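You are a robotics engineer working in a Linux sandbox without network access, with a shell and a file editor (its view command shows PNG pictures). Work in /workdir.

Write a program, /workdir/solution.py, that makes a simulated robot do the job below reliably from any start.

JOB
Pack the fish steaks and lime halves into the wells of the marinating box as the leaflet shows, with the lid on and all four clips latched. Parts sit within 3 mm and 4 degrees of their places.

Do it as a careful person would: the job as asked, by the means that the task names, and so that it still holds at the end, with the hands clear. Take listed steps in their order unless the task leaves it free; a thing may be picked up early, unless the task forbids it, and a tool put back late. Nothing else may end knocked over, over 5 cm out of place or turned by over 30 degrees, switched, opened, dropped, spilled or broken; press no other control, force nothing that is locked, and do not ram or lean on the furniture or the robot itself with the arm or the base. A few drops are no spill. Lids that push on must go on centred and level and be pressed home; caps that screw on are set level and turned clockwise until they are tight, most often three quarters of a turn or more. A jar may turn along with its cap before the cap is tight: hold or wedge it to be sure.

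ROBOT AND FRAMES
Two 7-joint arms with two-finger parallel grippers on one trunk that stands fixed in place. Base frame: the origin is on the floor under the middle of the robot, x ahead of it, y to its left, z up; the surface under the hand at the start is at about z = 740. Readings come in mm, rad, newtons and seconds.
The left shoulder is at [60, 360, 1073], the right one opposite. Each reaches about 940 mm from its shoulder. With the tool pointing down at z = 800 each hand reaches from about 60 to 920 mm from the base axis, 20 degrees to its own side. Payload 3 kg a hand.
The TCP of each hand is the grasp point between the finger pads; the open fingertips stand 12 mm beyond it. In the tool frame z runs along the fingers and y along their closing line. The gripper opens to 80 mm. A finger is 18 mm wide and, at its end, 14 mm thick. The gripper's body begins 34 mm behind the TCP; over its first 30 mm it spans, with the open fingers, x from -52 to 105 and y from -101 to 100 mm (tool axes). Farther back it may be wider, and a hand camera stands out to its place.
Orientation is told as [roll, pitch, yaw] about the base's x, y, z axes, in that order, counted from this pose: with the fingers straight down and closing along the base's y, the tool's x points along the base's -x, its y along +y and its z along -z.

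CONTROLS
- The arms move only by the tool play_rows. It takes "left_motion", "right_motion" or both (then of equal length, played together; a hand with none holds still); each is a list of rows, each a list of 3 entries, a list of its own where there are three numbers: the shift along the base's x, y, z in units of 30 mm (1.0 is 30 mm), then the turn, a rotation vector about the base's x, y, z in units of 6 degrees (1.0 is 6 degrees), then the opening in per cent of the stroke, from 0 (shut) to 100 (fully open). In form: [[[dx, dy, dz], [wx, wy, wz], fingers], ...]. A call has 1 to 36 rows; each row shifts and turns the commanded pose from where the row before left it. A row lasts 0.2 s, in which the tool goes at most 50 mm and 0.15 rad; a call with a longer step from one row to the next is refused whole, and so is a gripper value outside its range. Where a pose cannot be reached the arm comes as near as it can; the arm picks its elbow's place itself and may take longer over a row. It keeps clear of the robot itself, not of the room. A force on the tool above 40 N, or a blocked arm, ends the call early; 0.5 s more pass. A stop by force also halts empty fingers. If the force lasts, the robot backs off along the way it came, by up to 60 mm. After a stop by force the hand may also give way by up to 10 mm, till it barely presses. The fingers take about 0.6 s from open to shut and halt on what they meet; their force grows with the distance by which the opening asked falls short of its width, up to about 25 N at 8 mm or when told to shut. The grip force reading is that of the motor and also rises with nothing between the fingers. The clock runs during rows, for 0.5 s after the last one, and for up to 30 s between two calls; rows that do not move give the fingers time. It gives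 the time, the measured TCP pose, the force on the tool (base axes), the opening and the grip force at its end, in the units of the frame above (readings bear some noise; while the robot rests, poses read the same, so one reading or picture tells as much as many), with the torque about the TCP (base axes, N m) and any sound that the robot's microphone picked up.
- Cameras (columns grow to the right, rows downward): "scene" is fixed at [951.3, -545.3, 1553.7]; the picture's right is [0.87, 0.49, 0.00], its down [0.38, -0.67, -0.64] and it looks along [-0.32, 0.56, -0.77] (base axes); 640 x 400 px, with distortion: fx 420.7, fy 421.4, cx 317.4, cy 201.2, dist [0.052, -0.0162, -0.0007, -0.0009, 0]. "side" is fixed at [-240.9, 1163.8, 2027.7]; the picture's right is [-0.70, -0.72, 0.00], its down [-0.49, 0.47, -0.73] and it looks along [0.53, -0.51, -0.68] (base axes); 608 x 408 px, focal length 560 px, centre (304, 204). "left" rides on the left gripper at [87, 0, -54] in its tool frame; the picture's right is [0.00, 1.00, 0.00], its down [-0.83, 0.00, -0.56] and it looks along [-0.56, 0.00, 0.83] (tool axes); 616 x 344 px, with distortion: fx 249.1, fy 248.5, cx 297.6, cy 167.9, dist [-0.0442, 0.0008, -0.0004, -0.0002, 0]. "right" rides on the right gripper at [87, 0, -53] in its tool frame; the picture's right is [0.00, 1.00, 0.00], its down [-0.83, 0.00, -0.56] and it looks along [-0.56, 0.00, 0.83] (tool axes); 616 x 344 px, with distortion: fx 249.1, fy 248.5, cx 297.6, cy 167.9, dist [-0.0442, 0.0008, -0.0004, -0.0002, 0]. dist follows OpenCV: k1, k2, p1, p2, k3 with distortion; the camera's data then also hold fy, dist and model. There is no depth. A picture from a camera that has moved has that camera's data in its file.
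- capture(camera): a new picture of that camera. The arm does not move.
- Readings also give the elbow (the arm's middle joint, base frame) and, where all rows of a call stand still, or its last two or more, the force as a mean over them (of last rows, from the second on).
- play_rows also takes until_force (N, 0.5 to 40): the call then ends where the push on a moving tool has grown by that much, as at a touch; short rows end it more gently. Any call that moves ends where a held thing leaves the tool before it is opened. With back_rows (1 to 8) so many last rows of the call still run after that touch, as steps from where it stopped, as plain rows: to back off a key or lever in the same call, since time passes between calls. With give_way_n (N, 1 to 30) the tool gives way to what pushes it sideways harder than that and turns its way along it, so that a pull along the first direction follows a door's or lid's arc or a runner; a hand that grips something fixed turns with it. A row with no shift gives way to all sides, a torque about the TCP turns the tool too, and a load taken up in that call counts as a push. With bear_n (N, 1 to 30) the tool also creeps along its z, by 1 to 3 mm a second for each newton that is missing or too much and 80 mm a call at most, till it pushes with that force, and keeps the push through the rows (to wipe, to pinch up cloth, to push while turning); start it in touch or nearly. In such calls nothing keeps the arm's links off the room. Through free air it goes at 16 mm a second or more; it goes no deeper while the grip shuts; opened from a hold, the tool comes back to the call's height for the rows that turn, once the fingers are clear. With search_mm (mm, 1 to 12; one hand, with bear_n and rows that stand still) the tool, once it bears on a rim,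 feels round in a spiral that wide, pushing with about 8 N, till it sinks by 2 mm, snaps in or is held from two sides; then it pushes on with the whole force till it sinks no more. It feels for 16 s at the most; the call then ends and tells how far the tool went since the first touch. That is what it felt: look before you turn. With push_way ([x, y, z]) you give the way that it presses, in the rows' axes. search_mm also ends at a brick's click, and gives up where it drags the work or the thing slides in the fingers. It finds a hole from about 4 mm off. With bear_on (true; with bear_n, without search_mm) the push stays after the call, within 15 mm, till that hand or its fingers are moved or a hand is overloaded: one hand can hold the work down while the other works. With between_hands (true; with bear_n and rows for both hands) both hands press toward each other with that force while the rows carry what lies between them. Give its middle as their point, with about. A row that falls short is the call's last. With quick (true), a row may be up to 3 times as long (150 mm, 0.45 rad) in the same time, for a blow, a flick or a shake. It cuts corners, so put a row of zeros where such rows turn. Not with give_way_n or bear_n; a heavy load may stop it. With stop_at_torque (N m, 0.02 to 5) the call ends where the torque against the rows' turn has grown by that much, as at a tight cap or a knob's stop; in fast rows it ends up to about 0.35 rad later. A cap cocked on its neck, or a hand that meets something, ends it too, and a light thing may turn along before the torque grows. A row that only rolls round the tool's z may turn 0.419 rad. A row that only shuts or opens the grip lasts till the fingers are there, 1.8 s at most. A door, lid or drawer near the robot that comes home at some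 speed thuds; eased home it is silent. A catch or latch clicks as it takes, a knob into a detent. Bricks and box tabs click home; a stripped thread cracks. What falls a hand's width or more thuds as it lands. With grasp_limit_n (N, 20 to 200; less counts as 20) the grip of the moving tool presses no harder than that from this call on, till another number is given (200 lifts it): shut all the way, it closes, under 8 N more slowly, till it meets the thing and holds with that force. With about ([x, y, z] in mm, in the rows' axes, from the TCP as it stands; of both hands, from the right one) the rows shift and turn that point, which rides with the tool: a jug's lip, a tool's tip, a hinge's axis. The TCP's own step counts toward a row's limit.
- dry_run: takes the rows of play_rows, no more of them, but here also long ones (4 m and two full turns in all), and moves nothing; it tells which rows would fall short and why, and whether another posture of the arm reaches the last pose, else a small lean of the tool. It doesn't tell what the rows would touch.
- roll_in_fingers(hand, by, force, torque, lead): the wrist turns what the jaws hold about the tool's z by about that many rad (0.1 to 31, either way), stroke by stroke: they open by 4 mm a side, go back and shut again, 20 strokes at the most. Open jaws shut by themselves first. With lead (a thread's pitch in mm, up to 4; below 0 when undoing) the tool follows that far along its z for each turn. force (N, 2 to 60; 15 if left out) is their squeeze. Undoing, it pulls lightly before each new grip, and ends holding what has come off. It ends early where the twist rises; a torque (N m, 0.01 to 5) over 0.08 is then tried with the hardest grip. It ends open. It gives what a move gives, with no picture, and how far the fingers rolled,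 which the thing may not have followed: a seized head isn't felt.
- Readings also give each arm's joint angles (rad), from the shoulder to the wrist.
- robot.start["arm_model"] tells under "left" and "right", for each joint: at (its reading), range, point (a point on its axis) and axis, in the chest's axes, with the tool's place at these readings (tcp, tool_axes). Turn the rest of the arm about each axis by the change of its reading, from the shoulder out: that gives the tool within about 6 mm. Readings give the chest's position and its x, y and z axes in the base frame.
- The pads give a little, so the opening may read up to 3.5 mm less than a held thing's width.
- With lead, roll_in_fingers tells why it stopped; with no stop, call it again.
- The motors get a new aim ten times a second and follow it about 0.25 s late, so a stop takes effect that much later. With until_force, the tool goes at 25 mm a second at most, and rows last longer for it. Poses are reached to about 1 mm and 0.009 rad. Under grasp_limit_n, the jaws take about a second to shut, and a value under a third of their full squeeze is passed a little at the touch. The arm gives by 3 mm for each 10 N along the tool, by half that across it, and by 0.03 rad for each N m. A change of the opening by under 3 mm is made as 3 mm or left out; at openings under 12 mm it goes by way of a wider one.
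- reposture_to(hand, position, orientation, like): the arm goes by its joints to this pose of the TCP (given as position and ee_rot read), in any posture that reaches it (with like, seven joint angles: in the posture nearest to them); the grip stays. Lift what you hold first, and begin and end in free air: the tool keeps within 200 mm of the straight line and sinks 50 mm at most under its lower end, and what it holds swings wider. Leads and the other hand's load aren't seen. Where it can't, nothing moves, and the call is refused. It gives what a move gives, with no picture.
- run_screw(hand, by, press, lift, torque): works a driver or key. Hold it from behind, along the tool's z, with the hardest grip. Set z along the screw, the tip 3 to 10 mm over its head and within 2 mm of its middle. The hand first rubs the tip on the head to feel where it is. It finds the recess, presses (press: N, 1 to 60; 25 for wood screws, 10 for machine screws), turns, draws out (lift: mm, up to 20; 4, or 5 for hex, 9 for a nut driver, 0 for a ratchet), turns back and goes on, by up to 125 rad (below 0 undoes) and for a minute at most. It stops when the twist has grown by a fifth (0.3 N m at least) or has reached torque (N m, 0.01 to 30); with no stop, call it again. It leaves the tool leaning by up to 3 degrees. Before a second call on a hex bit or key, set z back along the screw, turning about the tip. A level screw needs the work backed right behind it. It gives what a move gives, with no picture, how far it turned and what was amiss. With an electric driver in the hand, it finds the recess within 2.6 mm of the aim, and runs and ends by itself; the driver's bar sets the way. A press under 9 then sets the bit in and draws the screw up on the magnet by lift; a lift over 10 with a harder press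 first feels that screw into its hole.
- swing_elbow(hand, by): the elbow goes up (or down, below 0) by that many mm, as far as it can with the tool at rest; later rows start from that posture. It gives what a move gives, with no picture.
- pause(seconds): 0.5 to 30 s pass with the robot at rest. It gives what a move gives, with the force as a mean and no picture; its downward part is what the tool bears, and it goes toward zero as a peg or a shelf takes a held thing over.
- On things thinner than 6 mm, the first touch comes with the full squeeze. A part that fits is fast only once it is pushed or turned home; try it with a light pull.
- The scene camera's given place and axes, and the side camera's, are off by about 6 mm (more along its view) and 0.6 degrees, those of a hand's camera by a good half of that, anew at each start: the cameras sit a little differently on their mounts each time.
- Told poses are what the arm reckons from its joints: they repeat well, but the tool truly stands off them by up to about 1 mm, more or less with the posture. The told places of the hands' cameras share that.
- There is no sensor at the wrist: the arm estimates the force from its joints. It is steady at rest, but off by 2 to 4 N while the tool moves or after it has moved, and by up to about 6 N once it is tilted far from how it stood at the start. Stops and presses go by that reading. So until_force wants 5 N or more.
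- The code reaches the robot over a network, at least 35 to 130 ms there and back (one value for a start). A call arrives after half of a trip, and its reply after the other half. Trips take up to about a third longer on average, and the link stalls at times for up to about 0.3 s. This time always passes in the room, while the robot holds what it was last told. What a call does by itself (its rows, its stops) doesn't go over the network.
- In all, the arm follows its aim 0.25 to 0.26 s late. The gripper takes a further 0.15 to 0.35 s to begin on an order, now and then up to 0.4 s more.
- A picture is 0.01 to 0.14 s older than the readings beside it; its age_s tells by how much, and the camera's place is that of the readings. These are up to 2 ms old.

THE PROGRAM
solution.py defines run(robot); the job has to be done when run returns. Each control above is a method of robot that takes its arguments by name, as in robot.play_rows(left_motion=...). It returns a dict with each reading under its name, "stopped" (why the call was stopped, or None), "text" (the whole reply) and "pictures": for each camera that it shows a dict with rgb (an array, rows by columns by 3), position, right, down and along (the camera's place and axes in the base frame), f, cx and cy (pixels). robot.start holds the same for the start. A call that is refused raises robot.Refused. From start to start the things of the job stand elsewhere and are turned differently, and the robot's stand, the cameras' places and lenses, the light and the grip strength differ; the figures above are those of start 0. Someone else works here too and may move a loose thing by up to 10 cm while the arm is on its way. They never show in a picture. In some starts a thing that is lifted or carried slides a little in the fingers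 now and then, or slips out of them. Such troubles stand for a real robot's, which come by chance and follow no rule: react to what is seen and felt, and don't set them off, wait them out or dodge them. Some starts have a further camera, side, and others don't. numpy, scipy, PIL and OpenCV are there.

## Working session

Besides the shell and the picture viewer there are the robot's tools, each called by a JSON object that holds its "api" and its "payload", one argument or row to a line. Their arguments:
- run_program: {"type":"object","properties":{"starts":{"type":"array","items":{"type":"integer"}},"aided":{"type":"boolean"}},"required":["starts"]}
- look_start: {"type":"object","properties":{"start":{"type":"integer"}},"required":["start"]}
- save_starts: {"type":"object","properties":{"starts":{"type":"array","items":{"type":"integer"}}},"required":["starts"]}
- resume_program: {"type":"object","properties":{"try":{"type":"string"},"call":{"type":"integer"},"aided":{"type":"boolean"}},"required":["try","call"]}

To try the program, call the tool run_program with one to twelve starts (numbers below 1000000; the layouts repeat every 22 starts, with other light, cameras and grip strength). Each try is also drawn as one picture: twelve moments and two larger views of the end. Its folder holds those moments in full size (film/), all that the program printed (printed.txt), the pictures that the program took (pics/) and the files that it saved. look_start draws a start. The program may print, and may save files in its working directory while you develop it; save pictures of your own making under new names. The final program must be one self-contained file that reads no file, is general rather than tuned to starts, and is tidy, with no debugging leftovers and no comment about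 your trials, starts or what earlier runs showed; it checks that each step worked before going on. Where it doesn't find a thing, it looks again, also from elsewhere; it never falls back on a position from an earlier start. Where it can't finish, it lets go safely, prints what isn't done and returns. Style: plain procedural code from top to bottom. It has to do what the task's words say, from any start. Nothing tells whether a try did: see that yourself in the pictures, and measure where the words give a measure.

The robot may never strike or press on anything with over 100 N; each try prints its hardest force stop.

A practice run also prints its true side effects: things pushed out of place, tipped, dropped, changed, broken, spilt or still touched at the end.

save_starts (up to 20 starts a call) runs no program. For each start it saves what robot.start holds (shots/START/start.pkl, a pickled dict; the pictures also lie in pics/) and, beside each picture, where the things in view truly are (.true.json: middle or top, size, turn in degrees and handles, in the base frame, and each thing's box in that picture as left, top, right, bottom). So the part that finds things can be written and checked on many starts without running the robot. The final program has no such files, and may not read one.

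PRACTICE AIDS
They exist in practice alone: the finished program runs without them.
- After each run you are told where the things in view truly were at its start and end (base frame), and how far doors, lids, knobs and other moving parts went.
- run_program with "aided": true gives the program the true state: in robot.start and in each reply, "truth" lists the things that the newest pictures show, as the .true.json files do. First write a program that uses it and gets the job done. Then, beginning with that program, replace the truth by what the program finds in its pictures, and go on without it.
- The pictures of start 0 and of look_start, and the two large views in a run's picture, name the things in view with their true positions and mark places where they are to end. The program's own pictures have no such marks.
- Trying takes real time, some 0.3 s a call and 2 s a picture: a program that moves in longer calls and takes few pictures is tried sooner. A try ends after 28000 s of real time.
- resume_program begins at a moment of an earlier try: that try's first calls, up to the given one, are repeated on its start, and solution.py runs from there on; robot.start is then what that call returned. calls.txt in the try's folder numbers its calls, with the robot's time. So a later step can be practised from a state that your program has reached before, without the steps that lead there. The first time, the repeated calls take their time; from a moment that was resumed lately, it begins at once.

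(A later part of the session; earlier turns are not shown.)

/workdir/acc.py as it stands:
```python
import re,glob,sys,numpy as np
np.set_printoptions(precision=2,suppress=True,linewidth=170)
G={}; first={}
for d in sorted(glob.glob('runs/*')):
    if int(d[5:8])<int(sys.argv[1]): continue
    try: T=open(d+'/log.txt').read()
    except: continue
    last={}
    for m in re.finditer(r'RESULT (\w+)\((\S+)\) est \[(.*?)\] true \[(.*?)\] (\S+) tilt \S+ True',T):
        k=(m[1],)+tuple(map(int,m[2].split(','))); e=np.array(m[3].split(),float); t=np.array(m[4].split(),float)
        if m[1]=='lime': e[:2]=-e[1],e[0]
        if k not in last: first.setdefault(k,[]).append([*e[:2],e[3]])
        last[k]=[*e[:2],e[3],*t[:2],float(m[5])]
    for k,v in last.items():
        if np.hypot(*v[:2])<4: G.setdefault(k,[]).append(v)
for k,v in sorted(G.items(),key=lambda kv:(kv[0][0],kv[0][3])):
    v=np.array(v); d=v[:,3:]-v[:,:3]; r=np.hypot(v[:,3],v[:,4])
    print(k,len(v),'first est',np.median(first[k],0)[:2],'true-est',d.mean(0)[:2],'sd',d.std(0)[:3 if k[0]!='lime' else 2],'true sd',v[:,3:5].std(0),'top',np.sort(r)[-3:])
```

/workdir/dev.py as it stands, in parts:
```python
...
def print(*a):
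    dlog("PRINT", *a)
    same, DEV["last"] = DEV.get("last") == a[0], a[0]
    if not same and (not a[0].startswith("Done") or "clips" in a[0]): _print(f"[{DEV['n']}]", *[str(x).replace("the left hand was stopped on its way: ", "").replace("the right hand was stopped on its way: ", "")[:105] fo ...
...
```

{"api": "run_program", "payload": {
  "starts": [72,73,74,75,76,77]
}}

```text
start 72: the program ran to its end; ended at 1120 s after 610 calls; force stops 0; side effects: none; picture: runs/046_start72/film.png
truly, at the start (base frame, mm): steel marinating box middle [701.0, 174.0, 773.0], turned 92.0 degrees; white upper deck middle [596.0, 571.0, 755.0], turned 87.0 degrees; clear box lid middle [878.0, 607.0, 756.0], turned 44.0 degrees; turmeric rubbed fish steak middle [671.0, -318.0, 749.0], turned 18.0 degrees; turmeric rubbed fish steak middle [551.0, -270.0, 750.0], turned 85.0 degrees; turmeric rubbed fish steak middle [866.0, -42.0, 749.0], turned -55.0 degrees; turmeric rubbed fish steak middle [533.0, -40.0, 751.0], turned 7.0 degrees; turmeric rubbed fish steak middle [928.0, -226.0, 749.0], turned -116.0 degrees; turmeric rubbed fish steak middle [731.0, -169.0, 751.0], turned 80.0 degrees; turmeric rubbed fish steak middle [780.0, -70.0, 751.0], turned -81.0 degrees; turmeric rubbed fish steak middle [503.0, -148.0, 751.0], turned -58.0 degrees; lime half middle [544.0, 153.0, 754.0], turned -96.0 degrees; lime half middle [538.0, 85.0, 754.0], turned -96.0 degrees; back box clip middle [579.0, 169.0, 781.0], turned to 70.0 degrees (shut 0.0, open 70.0); small steel dish middle [541.0, 119.0, 744.0], turned -96.0 degrees; steel fish board middle [660.0, -125.0, 741.0], turned -90.0 degrees
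truly, at the end (base frame, mm): steel marinating box middle [700.0, 174.0, 773.0], turned 93.0 degrees; white upper deck middle [700.0, 173.0, 787.0], turned 92.0 degrees; clear box lid middle [700.0, 173.0, 816.0], turned 93.0 degrees; turmeric rubbed fish steak middle [739.0, 248.0, 785.0], turned 92.0 degrees; turmeric rubbed fish steak middle [662.0, 98.0, 755.0], turned 93.0 degrees; turmeric rubbed fish steak middle [662.0, 98.0, 785.0], turned -86.0 degrees; turmeric rubbed fish steak middle [654.0, 245.0, 755.0], turned 92.0 degrees; turmeric rubbed fish steak middle [745.0, 102.0, 785.0], turned -88.0 degrees; turmeric rubbed fish steak middle [653.0, 244.0, 785.0], turned 92.0 degrees; turmeric rubbed fish steak middle [745.0, 102.0, 755.0], turned -87.0 degrees; turmeric rubbed fish steak middle [740.0, 248.0, 755.0], turned -86.0 degrees; lime half middle [754.0, 176.0, 786.0], turned 57.0 degrees; lime half middle [646.0, 171.0, 786.0], turned 87.0 degrees
truly, parts that move: back box clip turns from 0 (shut) to 70 (open) degrees: 70 at the start, 0 to 70 on the way, 0 at the end; left box clip turns from 0 (shut) to 70 (open) degrees: 70 at the start, 0 to 70 on the way, 0 at the end; right box clip turns from 0 (shut) to 70 (open) degrees: 70 at the start, 0 to 70 on the way, 0 at the end; front box clip turns from 0 (shut) to 70 (open) degrees: 70 at the start, 0.1 to 70 on the way, 0.1 at the end
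Done: the lower steaks
Done: the deck
Done: the lime halves
Done: the upper steaks
Done: the lid
Done: the clips
Done: the hands

start 73: the program ran to its end; ended at 1125 s after 608 calls; force stops 0; side effects: none; picture: runs/046_start73/film.png
truly, at the start (base frame, mm): steel marinating box middle [742.0, 238.0, 773.0], turned -145.0 degrees; white upper deck middle [601.0, 555.0, 755.0], turned -97.0 degrees; clear box lid middle [880.0, 667.0, 756.0], turned 80.0 degrees; turmeric rubbed fish steak middle [530.0, -233.0, 750.0], turned -174.0 degrees; turmeric rubbed fish steak middle [495.0, -123.0, 751.0], turned -10.0 degrees; turmeric rubbed fish steak middle [608.0, -35.0, 751.0], turned -90.0 degrees; turmeric rubbed fish steak middle [700.0, -34.0, 751.0], turned 97.0 degrees; turmeric rubbed fish steak middle [480.0, -27.0, 751.0], turned -79.0 degrees; turmeric rubbed fish steak middle [887.0, -75.0, 749.0], turned 82.0 degrees; turmeric rubbed fish steak middle [785.0, 31.0, 751.0], turned 6.0 degrees; turmeric rubbed fish steak middle [724.0, -177.0, 751.0], turned -124.0 degrees; lime half middle [517.0, 230.0, 754.0], turned -85.0 degrees; lime half middle [522.0, 162.0, 754.0], turned -85.0 degrees; front box clip middle [672.0, 337.0, 781.0], turned to 70.0 degrees (shut 0.0, open 70.0); small steel dish middle [520.0, 196.0, 744.0], turned -85.0 degrees; right box clip middle [614.0, 147.0, 781.0], turned to 70.0 degrees (shut 0.0, open 70.0)
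truly, at the end (base frame, mm): steel marinating box middle [742.0, 239.0, 773.0], turned -145.0 degrees; white upper deck middle [742.0, 239.0, 787.0], turned -145.0 degrees; clear box lid middle [742.0, 239.0, 816.0], turned 35.0 degrees; turmeric rubbed fish steak middle [776.0, 316.0, 785.0], turned -145.0 degrees; turmeric rubbed fish steak middle [828.0, 246.0, 755.0], turned 35.0 degrees; turmeric rubbed fish steak middle [658.0, 231.0, 755.0], turned -145.0 degrees; turmeric rubbed fish steak middle [706.0, 162.0, 755.0], turned 34.0 degrees; turmeric rubbed fish steak middle [777.0, 317.0, 755.0], turned 33.0 degrees; turmeric rubbed fish steak middle [658.0, 232.0, 785.0], turned 34.0 degrees; turmeric rubbed fish steak middle [706.0, 162.0, 785.0], turned -145.0 degrees; turmeric rubbed fish steak middle [826.0, 247.0, 785.0], turned 35.0 degrees; lime half middle [711.0, 284.0, 786.0], turned -95.0 degrees; lime half middle [773.0, 194.0, 786.0], turned -125.0 degrees; front box clip middle [685.0, 319.0, 798.0], turned to 0.0 degrees (shut 0.0, open 70.0)
truly, parts that move: front box clip turns from 0 (shut) to 70 (open) degrees: 70 at the start, 0 to 70 on the way, 0 at the end; right box clip turns from 0 (shut) to 70 (open) degrees: 70 at the start, 0 to 70 on the way, 0 at the end; left box clip turns from 0 (shut) to 70 (open) degrees: 70 at the start, 0 to 70 on the way, 0 at the end; back box clip turns from 0 (shut) to 70 (open) degrees: 70 at the start, 0.1 to 70 on the way, 0.1 at the end
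Trouble with the lower steaks: the left hand was stopped on its way: stopped in row 5 (left hand): the held thing left the tool; the commanded pose is now the measured one
Done: the lower steaks
Done: the deck
Done: the lime halves
Trouble with the upper steaks: the right hand was stopped on its way: stopped in row 6 (right hand): the held thing left the tool; the commanded pose is now the measured one
Done: the upper steaks
Done: the lid
Done: the clips
Done: the hands

start 74: the program ran to its end; ended at 1245 s after 641 calls; force stops 0; side effects: none; picture: runs/046_start74/film.png
truly, at the start (base frame, mm): steel marinating box middle [758.0, 126.0, 773.0], turned -108.0 degrees; white upper deck middle [568.0, 438.0, 755.0], turned 86.0 degrees; clear box lid middle [781.0, 432.0, 756.0], turned -92.0 degrees; turmeric rubbed fish steak middle [510.0, -152.0, 751.0], turned 78.0 degrees; turmeric rubbed fish steak middle [539.0, -366.0, 750.0], turned 79.0 degrees; turmeric rubbed fish steak middle [654.0, -169.0, 751.0], turned 111.0 degrees; turmeric rubbed fish steak middle [634.0, -301.0, 751.0], turned 97.0 degrees; turmeric rubbed fish steak middle [775.0, -164.0, 751.0], turned 8.0 degrees; turmeric rubbed fish steak middle [769.0, -286.0, 751.0], turned -162.0 degrees; turmeric rubbed fish steak middle [911.0, -165.0, 749.0], turned 114.0 degrees; turmeric rubbed fish steak middle [779.0, -379.0, 749.0], turned -10.0 degrees; lime half middle [508.0, 147.0, 754.0], turned -83.0 degrees; lime half middle [517.0, 79.0, 754.0], turned -83.0 degrees; front box clip middle [642.0, 163.0, 781.0], turned to 70.0 degrees (shut 0.0, open 70.0); left box clip middle [805.0, 276.0, 781.0], turned to 70.0 degrees (shut 0.0, open 70.0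); small steel dish middle [512.0, 113.0, 744.0], turned -83.0 degrees
truly, at the end (base frame, mm): steel marinating box middle [720.0, 138.0, 773.0], turned -107.0 degrees; white upper deck middle [720.0, 138.0, 787.0], turned 73.0 degrees; clear box lid middle [721.0, 139.0, 816.0], turned -107.0 degrees; turmeric rubbed fish steak middle [702.0, 220.0, 755.0], turned -108.0 degrees; turmeric rubbed fish steak middle [657.0, 80.0, 755.0], turned 73.0 degrees; turmeric rubbed fish steak middle [783.0, 195.0, 755.0], turned -108.0 degrees; turmeric rubbed fish steak middle [740.0, 55.0, 755.0], turned 73.0 degrees; turmeric rubbed fish steak middle [700.0, 220.0, 785.0], turned -109.0 degrees; turmeric rubbed fish steak middle [782.0, 195.0, 785.0], turned 72.0 degrees; turmeric rubbed fish steak middle [739.0, 57.0, 785.0], turned 73.0 degrees; turmeric rubbed fish steak middle [658.0, 81.0, 785.0], turned 73.0 degrees; lime half middle [668.0, 153.0, 786.0], turned 170.0 degrees; lime half middle [772.0, 123.0, 786.0], turned 5.0 degrees
truly, parts that move: front box clip turns from 0 (shut) to 70 (open) degrees: 70 at the start, 0 to 70 on the way, 0 at the end; left box clip turns from 0 (shut) to 70 (open) degrees: 70 at the start, 0 to 70 on the way, 0 at the end; right box clip turns from 0 (shut) to 70 (open) degrees: 70 at the start, 0 to 70 on the way, 0 at the end; back box clip turns from 0 (shut) to 70 (open) degrees: 70 at the start, 0.1 to 70 on the way, 0.1 at the end
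Trouble with the lower steaks: the left hand was stopped on its way: stopped in row 7 (left hand): the held thing left the tool; the commanded pose is now the measured one
Done: the lower steaks
Done: the deck
Done: the lime halves
Done: the upper steaks
Done: the lid
Done: the clips
Done: the hands

start 75: the program ran to its end; ended at 1143 s after 611 calls; force stops 0; side effects: none; picture: runs/046_start75/film.png
truly, at the start (base frame, mm): steel marinating box middle [742.0, 191.0, 773.0], turned -168.0 degrees; white upper deck middle [604.0, 485.0, 755.0], turned -173.0 degrees; clear box lid middle [859.0, 515.0, 756.0], turned -95.0 degrees; turmeric rubbed fish steak middle [711.0, -2.0, 749.0], turned 128.0 degrees; turmeric rubbed fish steak middle [517.0, -189.0, 751.0], turned -70.0 degrees; turmeric rubbed fish steak middle [686.0, -311.0, 750.0], turned -154.0 degrees; turmeric rubbed fish steak middle [607.0, -82.0, 751.0], turned -151.0 degrees; turmeric rubbed fish steak middle [783.0, -184.0, 751.0], turned 61.0 degrees; turmeric rubbed fish steak middle [578.0, -304.0, 750.0], turned -22.0 degrees; turmeric rubbed fish steak middle [888.0, -167.0, 749.0], turned 166.0 degrees; turmeric rubbed fish steak middle [791.0, -298.0, 751.0], turned 163.0 degrees; lime half middle [528.0, 137.0, 754.0], turned -100.0 degrees; lime half middle [516.0, 70.0, 754.0], turned -100.0 degrees; right box clip middle [588.0, 159.0, 781.0], turned to 70.0 degrees (shut 0.0, open 70.0); small steel dish middle [522.0, 104.0, 744.0], turned -100.0 degrees; front box clip middle [717.0, 310.0, 781.0], turned to 70.0 degrees (shut 0.0, open 70.0)
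truly, at the end (base frame, mm): steel marinating box middle [707.0, 187.0, 773.0], turned -169.0 degrees; white upper deck middle [706.0, 188.0, 787.0], turned -169.0 degrees; clear box lid middle [707.0, 187.0, 816.0], turned -169.0 degrees; turmeric rubbed fish steak middle [626.0, 216.0, 785.0], turned 11.0 degrees; turmeric rubbed fish steak middle [787.0, 159.0, 755.0], turned 11.0 degrees; turmeric rubbed fish steak middle [770.0, 243.0, 785.0], turned 11.0 degrees; turmeric rubbed fish steak middle [772.0, 244.0, 755.0], turned 10.0 degrees; turmeric rubbed fish steak middle [642.0, 133.0, 755.0], turned 11.0 degrees; turmeric rubbed fish steak middle [626.0, 215.0, 755.0], turned -169.0 degrees; turmeric rubbed fish steak middle [641.0, 133.0, 785.0], turned -171.0 degrees; turmeric rubbed fish steak middle [786.0, 160.0, 785.0], turned -170.0 degrees; lime half middle [695.0, 242.0, 786.0], turned -60.0 degrees; lime half middle [716.0, 134.0, 786.0], turned -105.0 degrees
truly, parts that move: right box clip turns from 0 (shut) to 70 (open) degrees: 70 at the start, 0 to 70 on the way, 0 at the end; front box clip turns from 0 (shut) to 70 (open) degrees: 70 at the start, -0 to 70 on the way, -0 at the end; back box clip turns from 0 (shut) to 70 (open) degrees: 70 at the start, 0.1 to 70 on the way, 0.1 at the end; left box clip turns from 0 (shut) to 70 (open) degrees: 70 at the start, 0 to 70 on the way, 0 at the end
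Done: the lower steaks
Done: the deck
Done: the lime halves
Done: the upper steaks
Done: the lid
Done: the clips
Done: the hands

start 76: the program ran to its end; ended at 1081 s after 573 calls; force stops 0; side effects: none; picture: runs/046_start76/film.png
truly, at the start (base frame, mm): steel marinating box middle [695.0, 225.0, 773.0], turned -107.0 degrees; white upper deck middle [564.0, 573.0, 755.0], turned -98.0 degrees; clear box lid middle [823.0, 601.0, 756.0], turned -92.0 degrees; turmeric rubbed fish steak middle [521.0, -207.0, 751.0], turned 115.0 degrees; turmeric rubbed fish steak middle [435.0, -247.0, 750.0], turned 82.0 degrees; turmeric rubbed fish steak middle [666.0, -287.0, 749.0], turned 136.0 degrees; turmeric rubbed fish steak middle [628.0, -106.0, 751.0], turned -125.0 degrees; turmeric rubbed fish steak middle [795.0, -38.0, 750.0], turned -106.0 degrees; turmeric rubbed fish steak middle [903.0, -131.0, 749.0], turned -87.0 degrees; turmeric rubbed fish steak middle [716.0, -14.0, 751.0], turned 82.0 degrees; turmeric rubbed fish steak middle [511.0, -99.0, 751.0], turned -90.0 degrees; lime half middle [510.0, 132.0, 754.0], turned -92.0 degrees; lime half middle [507.0, 64.0, 754.0], turned -92.0 degrees; steel fish board middle [610.0, -125.0, 741.0], turned -90.0 degrees; front box clip middle [578.0, 261.0, 781.0], turned to 70.0 degrees (shut 0.0, open 70.0); small steel dish middle [509.0, 98.0, 744.0], turned -92.0 degrees
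truly, at the end (base frame, mm): steel marinating box middle [695.0, 226.0, 773.0], turned -106.0 degrees; white upper deck middle [694.0, 225.0, 787.0], turned -107.0 degrees; clear box lid middle [694.0, 226.0, 816.0], turned -106.0 degrees; turmeric rubbed fish steak middle [756.0, 283.0, 755.0], turned -106.0 degrees; turmeric rubbed fish steak middle [714.0, 142.0, 755.0], turned 73.0 degrees; turmeric rubbed fish steak middle [755.0, 284.0, 785.0], turned -107.0 degrees; turmeric rubbed fish steak middle [633.0, 167.0, 755.0], turned -106.0 degrees; turmeric rubbed fish steak middle [632.0, 169.0, 785.0], turned -106.0 degrees; turmeric rubbed fish steak middle [714.0, 144.0, 785.0], turned -106.0 degrees; turmeric rubbed fish steak middle [675.0, 308.0, 785.0], turned -106.0 degrees; turmeric rubbed fish steak middle [674.0, 308.0, 755.0], turned 74.0 degrees; lime half middle [642.0, 242.0, 786.0], turned 101.0 degrees; lime half middle [746.0, 211.0, 786.0], turned -4.0 degrees; left box clip middle [733.0, 354.0, 798.0], turned to 0.0 degrees (shut 0.0, open 70.0)
truly, parts that move: front box clip turns from 0 (shut) to 70 (open) degrees: 70 at the start, 0 to 70 on the way, 0 at the end; right box clip turns from 0 (shut) to 70 (open) degrees: 70 at the start, 0 to 70 on the way, 0 at the end; left box clip turns from 0 (shut) to 70 (open) degrees: 70 at the start, 0 to 70 on the way, 0 at the end; back box clip turns from 0 (shut) to 70 (open) degrees: 70 at the start, 0.1 to 70 on the way, 0.1 at the end
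Done: the lower steaks
Done: the deck
Done: the lime halves
Done: the upper steaks
Done: the lid
Done: the clips
Done: the hands

start 77: the program ran to its end; ended at 1189 s after 644 calls; force stops 0; side effects: none; picture: runs/046_start77/film.png
truly, at the start (base frame, mm): steel marinating box middle [646.0, 192.0, 773.0], turned -23.0 degrees; white upper deck middle [472.0, 512.0, 755.0], turned -91.0 degrees; clear box lid middle [832.0, 526.0, 756.0], turned 69.0 degrees; turmeric rubbed fish steak middle [423.0, -131.0, 751.0], turned -174.0 degrees; turmeric rubbed fish steak middle [378.0, -254.0, 750.0], turned 81.0 degrees; turmeric rubbed fish steak middle [517.0, 6.0, 750.0], turned 1.0 degrees; turmeric rubbed fish steak middle [520.0, -180.0, 751.0], turned -98.0 degrees; turmeric rubbed fish steak middle [677.0, -300.0, 749.0], turned 155.0 degrees; turmeric rubbed fish steak middle [600.0, -181.0, 751.0], turned -95.0 degrees; turmeric rubbed fish steak middle [715.0, -6.0, 751.0], turned 77.0 degrees; turmeric rubbed fish steak middle [768.0, -124.0, 749.0], turned -117.0 degrees; lime half middle [439.0, 176.0, 754.0], turned -90.0 degrees; lime half middle [439.0, 108.0, 754.0], turned -90.0 degrees; left box clip middle [501.0, 253.0, 781.0], turned to 70.0 degrees (shut 0.0, open 70.0); back box clip middle [693.0, 304.0, 781.0], turned to 70.0 degrees (shut 0.0, open 70.0); steel fish board middle [560.0, -125.0, 741.0], turned -90.0 degrees
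truly, at the end (base frame, mm): steel marinating box middle [646.0, 192.0, 773.0], turned -22.0 degrees; white upper deck middle [646.0, 191.0, 787.0], turned -22.0 degrees; clear box lid middle [646.0, 191.0, 816.0], turned 158.0 degrees; turmeric rubbed fish steak middle [594.0, 259.0, 755.0], turned 157.0 degrees; turmeric rubbed fish steak middle [729.0, 204.0, 785.0], turned 159.0 degrees; turmeric rubbed fish steak middle [562.0, 180.0, 755.0], turned -24.0 degrees; turmeric rubbed fish steak middle [698.0, 125.0, 755.0], turned -23.0 degrees; turmeric rubbed fish steak middle [697.0, 124.0, 785.0], turned 157.0 degrees; turmeric rubbed fish steak middle [731.0, 204.0, 755.0], turned -22.0 degrees; turmeric rubbed fish steak middle [562.0, 180.0, 785.0], turned -21.0 degrees; turmeric rubbed fish steak middle [594.0, 258.0, 785.0], turned 158.0 degrees; lime half middle [625.0, 142.0, 786.0], turned 173.0 degrees; lime half middle [666.0, 242.0, 786.0], turned 83.0 degrees
truly, parts that move: left box clip turns from 0 (shut) to 70 (open) degrees: 70 at the start, 0 to 70 on the way, 0 at the end; back box clip turns from 0 (shut) to 70 (open) degrees: 70 at the start, 0.1 to 70 on the way, 0.1 at the end; front box clip turns from 0 (shut) to 70 (open) degrees: 70 at the start, 0 to 70 on the way, 0 at the end; right box clip turns from 0 (shut) to 70 (open) degrees: 70 at the start, 0 to 70 on the way, 0 at the end
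Done: the lower steaks
Done: the deck
Done: the lime halves
Trouble with the upper steaks: the left hand was stopped on its way: stopped in row 16 (left hand): the held thing left the tool; the commanded pose is now the measured one
Trouble with the upper steaks: the right hand was stopped on its way: stopped in row 11 (right hand): the held thing left the tool; the commanded pose is now the measured one
Trouble with the upper steaks: the steak slipped out of the fingers
Done: the upper steaks
Done: the lid
Done: the clips
Done: the hands
```

```bash
cd /workdir && python3 lf.py 046; cat > ends.txt <<'E'
66 740 189 -118 | 739 191 -118 | 739 190 -118 | 737 276 755 62, 666 144 755 -118, 811 235 755 62, 811 234 785 61, 742 106 755 62, 736 276 785 62, 666 147 785 62, 742 107 785 62 | 690 218, 788 165
67 742 277 46 | 742 277 -134 | 742 278 -134 | 762 360 755 -133, 824 301 755 45, 659 254 755 -134, 721 196 755 -134, 823 301 785 -135, 762 360 785 46, 660 256 785 -135, 722 196 785 46 | 702 317, 780 240
68 493 289 27 | 493 289 -153 | 493 289 27 | 540 361 755 -154, 409 294 755 26, 579 283 755 -154, 538 359 785 27, 447 218 755 27, 446 219 785 -153, 577 283 785 27, 409 294 785 27 | 468 338, 518 240
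69 680 160 12 | 679 160 12 | 679 160 12 | 744 218 755 11, 760 134 755 -168, 742 217 785 -169, 760 133 785 -167, 599 187 755 -168, 599 186 785 -168, 616 103 785 -168, 615 104 755 -168 | 667 215, 690 108
70 731 225 -76 | 731 224 104 | 730 225 -76 | 673 286 755 103, 755 305 755 103, 790 164 785 -76, 789 163 755 104, 754 305 785 104, 707 144 785 103, 707 143 755 -76, 672 285 785 104 | 678 211, 784 237
71 682 176 71 | 682 177 -109 | 682 177 -108 | 664 260 755 -109, 618 120 755 71, 745 232 755 71, 698 94 785 73, 698 93 755 -108, 745 233 785 -109, 665 260 785 72, 617 121 785 -109 | 629 194, 733 160
72 700 174 93 | 700 173 92 | 700 173 93 | 739 248 785 92, 662 98 755 93, 662 98 785 -86, 654 245 755 92, 745 102 785 -88, 653 244 785 92, 745 102 755 -87, 740 248 755 -86 | 754 176, 646 171
73 742 239 -145 | 742 239 -145 | 742 239 35 | 776 316 785 -145, 828 246 755 35, 658 231 755 -145, 706 162 755 34, 777 317 755 33, 658 232 785 34, 706 162 785 -145, 826 247 785 35 | 711 284, 773 194
74 720 138 -107 | 720 138 73 | 721 139 -107 | 702 220 755 -108, 657 80 755 73, 783 195 755 -108, 740 55 755 73, 700 220 785 -109, 782 195 785 72, 739 57 785 73, 658 81 785 73 | 668 153, 772 123
75 707 187 -169 | 706 188 -169 | 707 187 -169 | 626 216 785 11, 787 159 755 11, 770 243 785 11, 772 244 755 10, 642 133 755 11, 626 215 755 -169, 641 133 785 -171, 786 160 785 -170 | 695 242, 716 134
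76 695 226 -106 | 694 225 -107 | 694 226 -106 | 756 283 755 -106, 714 142 755 73, 755 284 785 -107, 633 167 755 -106, 632 169 785 -106, 714 144 785 -106, 675 308 785 -106, 674 308 755 74 | 642 242, 746 211
77 646 192 -22 | 646 191 -22 | 646 191 158 | 594 259 755 157, 729 204 785 159, 562 180 755 -24, 698 125 755 -23, 697 124 785 157, 731 204 755 -22, 562 180 785 -21, 594 258 785 158 | 625 142, 666 242
E
cat > ends.py <<'E'
import numpy as np,sys
np.set_printoptions(precision=1,suppress=True,linewidth=200)
def R(a): a=np.radians(a); return np.array([[np.cos(a),-np.sin(a)],[np.sin(a),np.cos(a)]])
w=lambda a:(a+90)%180-90
for l in open('ends.txt'):
    h,d,li,st,lm=l.split('|'); n,*b=map(float,h.split()); b=np.array(b); d=np.array(d.split(),float); li=np.array(li.split(),float)
    if len(sys.argv)>1 and n<int(sys.argv[1]): continue
    st=np.array([s.split() for s in st.split(',')],float); lm=np.array([s.split() for s in lm.split(',')],float)
    st=st[np.argsort(st[:,2])]
    def off(P,ref,W): 
        q=(P-ref[:2])@R(ref[2]); return np.linalg.norm(abs(q)-W,axis=1)
    print(int(n),'deck/lid',np.linalg.norm([d[:2]-b[:2],li[:2]-b[:2]],axis=1),'steaks',off(st[:,:2],b,(73,43)),'limes',off(lm,b,(0,55)),'| on deck max %.1f'%max(*off(st[4:,:2],d,(73,43)),*off(lm,d,(0,55))),'yaw',abs(w(np.r_[st[:,3],d[2],li[2]]-b[2])).max())
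E
python3 ends.py
```

```text
046_start72 frame 11 located 150 matched 121 of 313 shift px [0.  0.1]
046_start73 frame 11 located 107 matched 238 of 356 shift px [0.  0.1]
046_start74 frame 11 located 6 matched 220 of 240 shift px [0.  0.1]
046_start75 frame 11 located 124 matched 333 of 363 shift px [0.  0.1]
046_start76 frame 11 located 112 matched 249 of 368 shift px [0.  0.1]
046_start77 frame 11 located 107 matched 178 of 258 shift px [0.  0.1]
66 deck/lid [2.2 1.4] steaks [2.5 1.9 2.1 2.4 1.4 2.4 2.9 3.1] limes [3.5 1.9] | on deck max 1.3 yaw 1.0
67 deck/lid [0. 1.] steaks [0.7 1.4 1.4 1.8 1.5 0.7 1.7 1.4] limes [1.8 2. ] | on deck max 2.0 yaw 1.0
68 deck/lid [0. 0.] steaks [1.6 0.6 1.7 0.7 1.5 2.1 1.  0.6] limes [0. 0.] | on deck max 2.1 yaw 1.0
69 deck/lid [1. 1.] steaks [1.7 0.9 2.8 0.7 0.4 0.5 1.1 1.6] limes [2.  2.3] | on deck max 1.9 yaw 1.0
70 deck/lid [1. 1.] steaks [1.5 1.2 2.1 0.8 0.7 1.6 0.2 0.6] limes [0.8 1.4] | on deck max 1.2 yaw 1.0
71 deck/lid [1. 1.] steaks [1.5 1.1 1.7 0.9 1.4 2.4 1.  0.6] limes [1.  2.2] | on deck max 1.7 yaw 2.0
72 deck/lid [1. 1.] steaks [1.4 0.8 2.2 1.4 1.4 1.2 0.7 2.2] limes [1.3 0.9] | on deck max 2.5 yaw 1.0
73 deck/lid [0. 0.] steaks [1.6 1.4 0.9 0.9 1.1 0.6 0.9 1.4] limes [0.5 0.5] | on deck max 1.4 yaw 2.0
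74 deck/lid [0.  1.4] steaks [1.8 0.9 0.6 0.7 0.4 0.5 1.6 0.5] limes [1.2 1.2] | on deck max 1.6 yaw 2.0
75 deck/lid [1.4 0. ] steaks [0.3 1.8 1.2 2.6 0.5 1.3 3.3 1.5] limes [1.8 1.8] | on deck max 1.9 yaw 2.0
76 deck/lid [1.4 1. ] steaks [1.4 3.  0.9 0.2 1.5 2.  2.2 1.2] limes [0.9 1.9] | on deck max 2.3 yaw 1.0
77 deck/lid [1. 1.] steaks [0.5 0.6 0.5 1.3 0.9 1.  0.6 1.3] limes [1.1 1.2] | on deck max 2.0 yaw 2.0
```

```bash
cd /workdir && cat >> ends.py <<'E'
G={'low':[],'up':[],'lime':[]}; C=[]
for l in open('ends.txt'):
    h,d,li,st,lm=l.split('|'); n,*b=map(float,h.split()); b=np.array(b); d=np.array(d.split(),float)
    if len(sys.argv)>1 and n<int(sys.argv[1]): continue
    st=np.array([s.split() for s in st.split(',')],float); lm=np.array([s.split() for s in lm.split(',')],float)
    st=st[np.argsort(st[:,2])]; row=[]
    for k,P,W in (('low',st[:4,:2],(73,43)),('up',st[4:,:2],(73,43)),('lime',lm,(0,55))):
        q=(P-b[:2])@R(b[2]); s=np.sign(q); 
        if k=='lime': s[:,0]=s[:,1]
        e=q-s*W; G[k]+=list(e*s); row+=list(e.mean(0)@R(b[2]).T)+[np.degrees(np.mean(np.cross(s*W,e)/np.dot(W,W)))]
    C.append(row+list(d[:2]-b[:2]))
np.set_printoptions(precision=2)
for k,v in G.items(): print(k,'outward',np.mean(v,0),'sd',np.std(v,0))
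print('common shift (world xy, turn): low, up, lime, deck'); print(np.array(C)); print(np.mean(C,0),np.std(C,0))
E
python3 ends.py 2>/dev/null | tail -18; python3 acc.py 39
```

```text
77 deck/lid [1. 1.] steaks [0.5 0.6 0.5 1.3 0.9 1.  0.6 1.3] limes [1.1 1.2] | on deck max 2.0 yaw 2.0
low outward [ 0.64 -0.41] sd [0.83 0.99]
up outward [-0.05 -0.49] sd [0.86 1.11]
lime outward [ 0.08 -0.36] sd [0.94 1.21]
common shift (world xy, turn): low, up, lime, deck
[[-1.    1.25 -0.1  -1.25  2.   -0.5  -1.    2.5  -0.41 -1.    2.  ]
 [-0.5   0.75 -0.07 -0.25  1.25 -0.14 -1.    1.5  -0.63  0.    0.  ]
 [ 0.75  0.   -0.37 -0.5  -0.25 -0.52  0.    0.    0.03  0.    0.  ]
 [-0.5   0.75 -0.38 -0.75 -0.25 -0.04 -1.5   1.5   0.13 -1.    0.  ]
 [-0.   -0.75 -0.59 -0.25 -0.5   0.    0.   -1.   -0.22  0.   -1.  ]
 [-0.75  0.25  0.46 -0.75  1.    0.22 -1.    1.    0.89  0.    1.  ]
 [ 0.25 -0.75 -0.5  -0.25 -1.   -0.12  0.   -0.5  -0.34  0.   -1.  ]
 [ 0.25  0.    0.22 -0.5   0.25  0.33  0.    0.   -0.43  0.    0.  ]
 [ 0.5  -0.5  -0.32 -0.25  0.25  0.02  0.    0.    0.89  0.    0.  ]
 [-0.25  0.75 -0.35 -1.25  1.   -0.42 -1.5   1.    0.   -1.    1.  ]
 [-0.75 -1.   -0.57 -1.    0.25 -0.77 -1.    0.5  -0.59 -1.   -1.  ]
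 [ 0.25  0.   -0.05 -0.5  -0.5  -0.14 -0.5   0.   -0.29  0.   -1.  ]]
[-0.15  0.06 -0.22 -0.63  0.29 -0.17 -0.62  0.54 -0.08 -0.33  0.  ] [0.53 0.69 0.31 0.36 0.83 0.31 0.58 0.95 0.49 0.47 0.91]
('deck', 0, 0, 32) 13 first est [0.3 0.1] true-est [ 0.16 -0.01] sd [0.58 0.47 0.4 ] true sd [0.75 0.6 ] top [1.39 1.44 2.22]
('lid', 0, 0, 60) 11 first est [-0.1  0. ] true-est [-0.3   0.25] sd [0.64 0.61 0.17] true sd [0.64 0.7 ] top [1.03 1.41 1.44]
('lime', 0, 55, 36) 12 first est [-0.25 -0.15] true-est [0.32 0.38] sd [0.58 0.63] true sd [0.73 0.59] top [1.25 1.49 1.58]
('lime', 0, -55, 36) 11 first est [-0.3  0.2] true-est [0.45 0.15] sd [0.81 0.54] true sd [0.94 0.75] top [1.56 1.93 2.  ]
('steak', 73, 43, 6) 17 first est [ 0.7 -0.2] true-est [ 0.25 -0.22] sd [0.73 0.82 0.61] true sd [0.82 0.99] top [1.98 2.56 2.62]
('steak', 73, -43, 6) 16 first est [0.5  0.15] true-est [0.25 0.08] sd [0.67 0.64 0.65] true sd [0.82 0.79] top [1.9  1.91 2.24]
('steak', -73, 43, 6) 15 first est [-0.3  0.5] true-est [-0.47 -0.22] sd [0.56 0.51 0.76] true sd [0.67 0.78] top [1.87 1.99 2.  ]
('steak', -73, -43, 6) 13 first est [-0.5 -0.1] true-est [-0.31 -0.19] sd [0.47 0.97 0.53] true sd [0.47 0.79] top [1.84 1.84 1.87]
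('steak', 73, 43, 36) 11 first est [-0.2 -0.4] true-est [0.37 0.27] sd [0.85 0.61 0.72] true sd [0.76 0.87] top [1.5  1.65 2.4 ]
('steak', 73, -43, 36) 11 first est [-0.2  0.5] true-est [0.36 0.48] sd [0.75 0.69 0.57] true sd [0.69 0.88] top [1.78 1.81 2.79]
('steak', -73, 43, 36) 11 first est [ 0.4 -0.3] true-est [-0.66 -0.03] sd [0.62 1.13 0.38] true sd [0.62 1.16] top [1.73 1.75 2.28]
('steak', -73, -43, 36) 11 first est [0.3 0. ] true-est [-0.4   0.16] sd [0.68 0.87 0.54] true sd [0.88 1.03] top [1.75 2.02 2.82]
```

```bash
cd /workdir && cat src/a_geometry.py src/d_seeing.py
```

```text
"""Pack the marinating box in the leaflet's order: four steaks, the deck, two lime halves,
four more steaks, the lid, the four clips.

The left hand does the packing; the right hand fetches steaks that the left cannot reach.
Things are found with the hand cameras, by colour first and then by fitting their edges.

A pose is [x, y, z, yaw, tilt about x, tilt about y] in mm and degrees. A thing's origin is the
middle of its underside and its x runs along its length. A hand's origin is its TCP, with z up
along the fingers, y along the closing line and x pointing away from the camera.
"""
import contextlib
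import itertools

import cv2
import numpy as np
from scipy.ndimage import gaussian_filter1d
from scipy.optimize import minimize
from scipy.spatial.distance import cdist
from scipy.spatial.transform import Rotation

TABLE = 740.0
BOX_FLOOR, DECK_SEAT, DECK_FLOOR, LID_SEAT, RIM = 6.0, 32.0, 36.0, 60.0, 66.0  # heights in the box
RIM_HALF = np.array([126.5, 91.5])
WELLS = [(73.0, 43.0), (73.0, -43.0), (-73.0, 43.0), (-73.0, -43.0)]
LIME_WELLS = [(0.0, 55.0), (0.0, -55.0)]
CLIPS = [(0, 133.0), (180, 133.0), (90, 98.0), (270, 98.0)]  # bearing and distance of each hinge
HINGE_HEIGHT, CLIP_OPEN, CLIP_WIDTH = 33.0, 70.0, 32.0
PLATES = ("deck", "lid")

RANDOM = np.random.default_rng(0)
STATE = {}  # the robot, its last reply, and each hand's aim, opening and camera calibration
THINGS = []  # one dict for each thing: kind, pose, packed


# ---------------------------------------------------------------- geometry

def make_pose(x, y, z, yaw=0.0, tilt=(0.0, 0.0)):
    return np.array([x, y, z, yaw, *tilt], float)


def unit(degrees):
    return np.array([np.cos(np.radians(degrees)), np.sin(np.radians(degrees))])


def bearing(vector):
    return np.degrees(np.arctan2(vector[1], vector[0]))


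def wrap(degrees, period=360.0):
    return (degrees + period / 2) % period - period / 2


def apart(a, b):
    return np.hypot(a[0] - b[0], a[1] - b[1])


def raised(pose, by):
    return pose + make_pose(0, 0, by)


def same_way_round(pose, other):
    return make_pose(*pose[:3], other[3] + wrap(pose[3] - other[3], 180), pose[4:])


def lean(toward, degrees):
    """The tilt that leans a top toward the given bearing."""
    return degrees * unit(toward + 90)


def slope_of(pose):
    return np.hypot(*pose[4:])


def rotation(vector):
    return cv2.Rodrigues(np.radians(np.array(vector, float)))[0]


def turn_of(matrix):
    return np.degrees(cv2.Rodrigues(np.ascontiguousarray(matrix))[0].ravel())


def frame(pose):
    matrix = np.eye(4)
    matrix[:3, :3] = rotation([pose[4], pose[5], 0]) @ rotation([0, 0, pose[3]])
    matrix[:3, 3] = pose[:3]
    return matrix


def pose_of(matrix, yaw_near=0.0):
    up = matrix[:3, 2]
    tilt = lean(bearing(up), np.degrees(np.arctan2(np.hypot(up[0], up[1]), up[2])))
    yaw = bearing(rotation([*-tilt, 0]) @ matrix[:3, 0])
    return make_pose(*matrix[:3, 3], yaw_near + wrap(yaw - yaw_near), tilt)


def compose(outer, inner):
    return pose_of(frame(outer) @ frame(inner), outer[3] + inner[3])


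def inverse(pose):
    return pose_of(np.linalg.inv(frame(pose)), -pose[3])


def to_world(pose, points):
    return np.asarray(points, float) @ frame(pose)[:3, :3].T + pose[:3]


def to_local(pose, points):
    return (np.asarray(points, float) - pose[:3]) @ frame(pose)[:3, :3]


def at_height(points, z):
    return np.concatenate([points, np.full(points.shape[:-1] + (1,), float(z))], -1)


def oval(a, b, count, middle=(0, 0), power=2.0):
    """Points round an oval, and their outward normals; a power under 2 makes it more pointed."""
    circle = unit((np.arange(count) + 0.5) * 360 / count).T
    points = circle / np.linalg.norm(circle, power, axis=1, keepdims=True) * (a, b) + middle
    normals = circle / (a, b)
    return points, normals / np.linalg.norm(normals, axis=1, keepdims=True)


def rectangle(a, b, corner, spacing):
    """Points along a rectangle's sides, short of its corners, and their outward normals."""
    points, normals = [], []
    for angle, out, half in ((0, a, b), (90, b, a), (180, a, b), (270, b, a)):
        for along in np.linspace(corner - half, half - corner, int(2 * half / spacing)):
            points.append(out * unit(angle) + along * unit(angle + 90))
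            normals.append(unit(angle))
    return np.array(points), np.array(normals)


def clip_point(clip, angle, along, out=0.0, across=0.0):
    """A point on a clip that stands open by angle, in the box's frame."""
    side, distance = clip
    cos, sin = unit(angle)
    flat = (distance + along * sin + out * cos) * unit(side) + across * unit(side + 90)
    return np.array([*flat, HINGE_HEIGHT + along * cos - out * sin])


def things_of(kind, packed=None):
    return [t for t in THINGS if t["kind"] == kind and packed in (None, t["packed"])]


def the(kind):
    return things_of(kind)[0]


def box_parts():
    return [t for t in THINGS if t["packed"] or t["kind"] == "box"]


# ---------------------------------------------------------------- finding things

COUNT = {"steak": 8, "lime": 2, "deck": 1, "lid": 1, "box": 1, "leaflet": 1}
STANDS_AT = {"steak": TABLE + 1, "lime": TABLE + 4}  # on the board or beside it, in the dish
LEAST_SCORE = {"steak": 0.62, "lime": 0.5, "deck": 0.45, "lid": 0.36, "box": 0.45, "leaflet": 0.4}
WORKPLACE = make_pose(600, 180, TABLE)
LOOKOUTS = {"left": [(400, 540), (680, 580), (680, 240), (400, 170)], "right": [(400, -180), (680, -180)]}
LYING = np.array([9, 9, 0, 9, 0, 0])  # how freely a fit may move each number of a pose
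LEVEL = np.array([9, 9, 5, 9, 0, 0])
FREE = np.array([9, 9, 5, 9, 4, 4])


def look(hand):
    """A view from a hand's camera, whose place is reckoned from that of the hand."""
    picture, pose = STATE["robot"].capture(camera=hand)["pictures"][hand], hand_pose(hand)
    camera = STATE["camera"].setdefault(hand, to_local(pose, picture["position"]))
    return dict(picture, hand=hand, hand_pose=pose, position=to_world(pose, camera), opening=reading(hand, "opening"))


def look_down_on(hand, pose, height, yaw=None):
    """A view from that height over a pose, as straight from above as the arm allows."""
    options = []
    for turn, slant in itertools.product(range(0, 360, 15), (0, 8, 16, 25, 35, 45)):
        side = STATE["aim"][hand][3] + turn
        back = height * np.tan(np.radians(slant)) * unit(side)
        camera = make_pose(*pose[:2] - back, pose[2] + height, side, lean(side, 25 - slant))
        cost = slant / 3 + (0 if yaw is None else abs(wrap(side - yaw)) / 3)
        options.append((cost, [compose(camera, make_pose(87, 0, -54))], 80))
    chosen = choose(hand, options, margin=12)
    if chosen is None:
        raise Trouble("the camera cannot be brought over a thing")
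    travel(hand, chosen[0], None if STATE["held"] else 80)
    return look(hand)


def refine(thing, views, freedom=LYING):
    """Fit a thing's pose to the views, if they show it near there. Tells whether they do."""
    start, best = thing["pose"], 0.35
    for _ in range(4):
        trial = dict(thing, pose=start)
        snap_to_edges(trial, views, freedom)
        (matched, shown), = fit([trial], views, freedom)
        if thing["kind"] == "lime":
            trial["pose"][3] = start[3]
        if matched > best and shown > 0.25:
            thing["pose"], best = trial["pose"], matched
        if best > 0.75:
            break
    return thing["pose"] is not start


def in_box(pose):
    return any((abs(to_local(box["pose"], pose[:3])[:2]) < RIM_HALF).all() for box in things_of("box"))


def find(kind, views, around, radius):
    """Note the unpacked things of a kind that the views show around a place, and give them."""
    wanted = COUNT[kind] - len(things_of(kind, packed=True))
    around = make_pose(*around[:2], STANDS_AT.get(kind, TABLE))
    found = []
    for score, pose in spot(kind, views, around, radius, COUNT[kind] + 2):
        if len(found) == wanted or score < LEAST_SCORE[kind]:
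            break
        thing = {"kind": kind, "pose": pose, "packed": False}
        if kind != "box" and in_box(pose):
            continue
        twins = [t for t in things_of(kind, packed=False) if COUNT[kind] == 1 or apart(t["pose"], pose) < 25]
        if twins:
            thing = twins[0]
            thing["pose"] = same_way_round(pose, thing["pose"])
        else:
            THINGS.append(thing)
        found.append(thing)
    return found


def forget(things):
    THINGS[:] = [t for t in THINGS if not any(t is thing for thing in things)]


def survey():
    """Look over the whole table, each time from other places, and note all loose things anew."""
    views, round_ = [], next(STATE["surveys"])
    for hand in ("right", "left"):
        shift, yaw = 45 * min(round_, 1) * unit(130 * round_), 25 * np.sin(2 * round_)
        for place in LOOKOUTS[hand]:
            travel(hand, make_pose(*place + shift, 1045, yaw, lean(yaw, 16)), 80)
            views.append(look(hand))
        STATE["gain"].setdefault(hand, table_gain([view for view in views if view["hand"] == hand]))
    forget([t for t in THINGS if t["kind"] in GRIPS and not t["packed"]])
    if not things_of("box"):
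        find("box", views, WORKPLACE, 640)
    if things_of("box") and not things_of("leaflet"):
        find("leaflet", views, the("box")["pose"] + make_pose(300, 0, 0), 260)
    for kind in GRIPS:
        find(kind, views, WORKPLACE, 640)


def calibrate(hand, thing, heights):
    """Learn how the camera sits on its mount, from views of a thing from several sides."""
    middle = bearing(thing["pose"][:3] - STATE["shoulder"][hand]) + YAW_MIDDLE[hand]
    views = [look_down_on(hand, thing["pose"], height, middle + turn)
             for height, turn in zip(heights, np.linspace(130, -130, len(heights)))]
    things = find(thing["kind"], views, thing["pose"], 150)
    if things and max(fit(things, views, LYING, (10, 8, 6, 4, 3, 2.5, 2.5), 1))[0] > 0.5:
        return True
    STATE["mount"][hand][:] = 0
    return False


def box_top():
    """What shows of the box from above: the lid or the deck once they are in, else the box itself."""
    return (things_of("box") + things_of("deck", packed=True) + things_of("lid", packed=True))[-1]


def shift_box(before, after):
    """Move the box and all in it as one of its parts has moved."""
    for thing in box_parts():
        thing["pose"] = compose(after, compose(inverse(before), thing["pose"]))


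def check_box(view):
    """Bring the box's pose up to date. Tells whether the view shows it near where it was."""
    seen = dict(box_top())
    if not refine(seen, [view]):
        return False
    shift_box(box_top()["pose"], seen["pose"])
    return True


def measure_box():
    """Find the box anew from above, also where it has been moved."""
    part = (things_of("box") + things_of("lid", packed=True))[-1]
    for height in (280, 340, 400):
        view = look_down_on("left", the("box")["pose"], height)
        (score, pose), = spot(part["kind"], [view], part["pose"], 130)
        if score > LEAST_SCORE[part["kind"]]:
            shift_box(part["pose"], same_way_round(pose, part["pose"]))
            if check_box(view):
                return
    raise Trouble("the box is not to be seen")


def hide(view, things):
    """Blank things out of a view."""
    for thing in things:
        pixels = project(view, np.vstack([top_points(thing), top_points(thing) - (0, 0, 12)]))
        cv2.fillConvexPoly(develop(view)["open"], cv2.convexHull(pixels.astype(np.int32)), 0)


def search(thing):
    """Look from several sides for a thing that has fallen or is gone from its place."""
    kind, hand = thing["kind"], nearer_hand(thing["pose"])
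    forget([thing])
    height = 340 if kind in PLATES else 270
    views = [look_down_on(hand, make_pose(*thing["pose"][:2] + 90 * unit(side), TABLE), height)
             for side in range(0, 360, 90)]
    for view in views:
        hide(view, [t for t in things_of(kind) if not t["packed"] or t["pose"][2] > box_top()["pose"][2]])
    guises = [kind, "upturned lime"] if kind == "lime" else [kind]
    for radius, guise in itertools.product((75, 75, 130, 130, 200), guises):
        score, pose = spot_fallen(guise, views, thing["pose"], radius)
        if kind == "steak" and frame(pose)[2, 2] < 0:
            pose = compose(pose, make_pose(0, 0, 18, 0, (180, 0)))
        if kind == "lime":
            pose[3] = bearing(pose[4:]) - 90
        found = dict(thing, pose=pose, packed=False, lost=False, upturned=guise != kind)
        if score > LEAST_SCORE[kind] - 0.08 and (guise != kind or slope_of(pose) > 35 or refine(found, views, FREE)):
            found["askew"] = guise != kind or abs(found["pose"][2] - TABLE - 1) > 3.5 or slope_of(found["pose"]) > 7
            return THINGS.append(found)
    survey()
```

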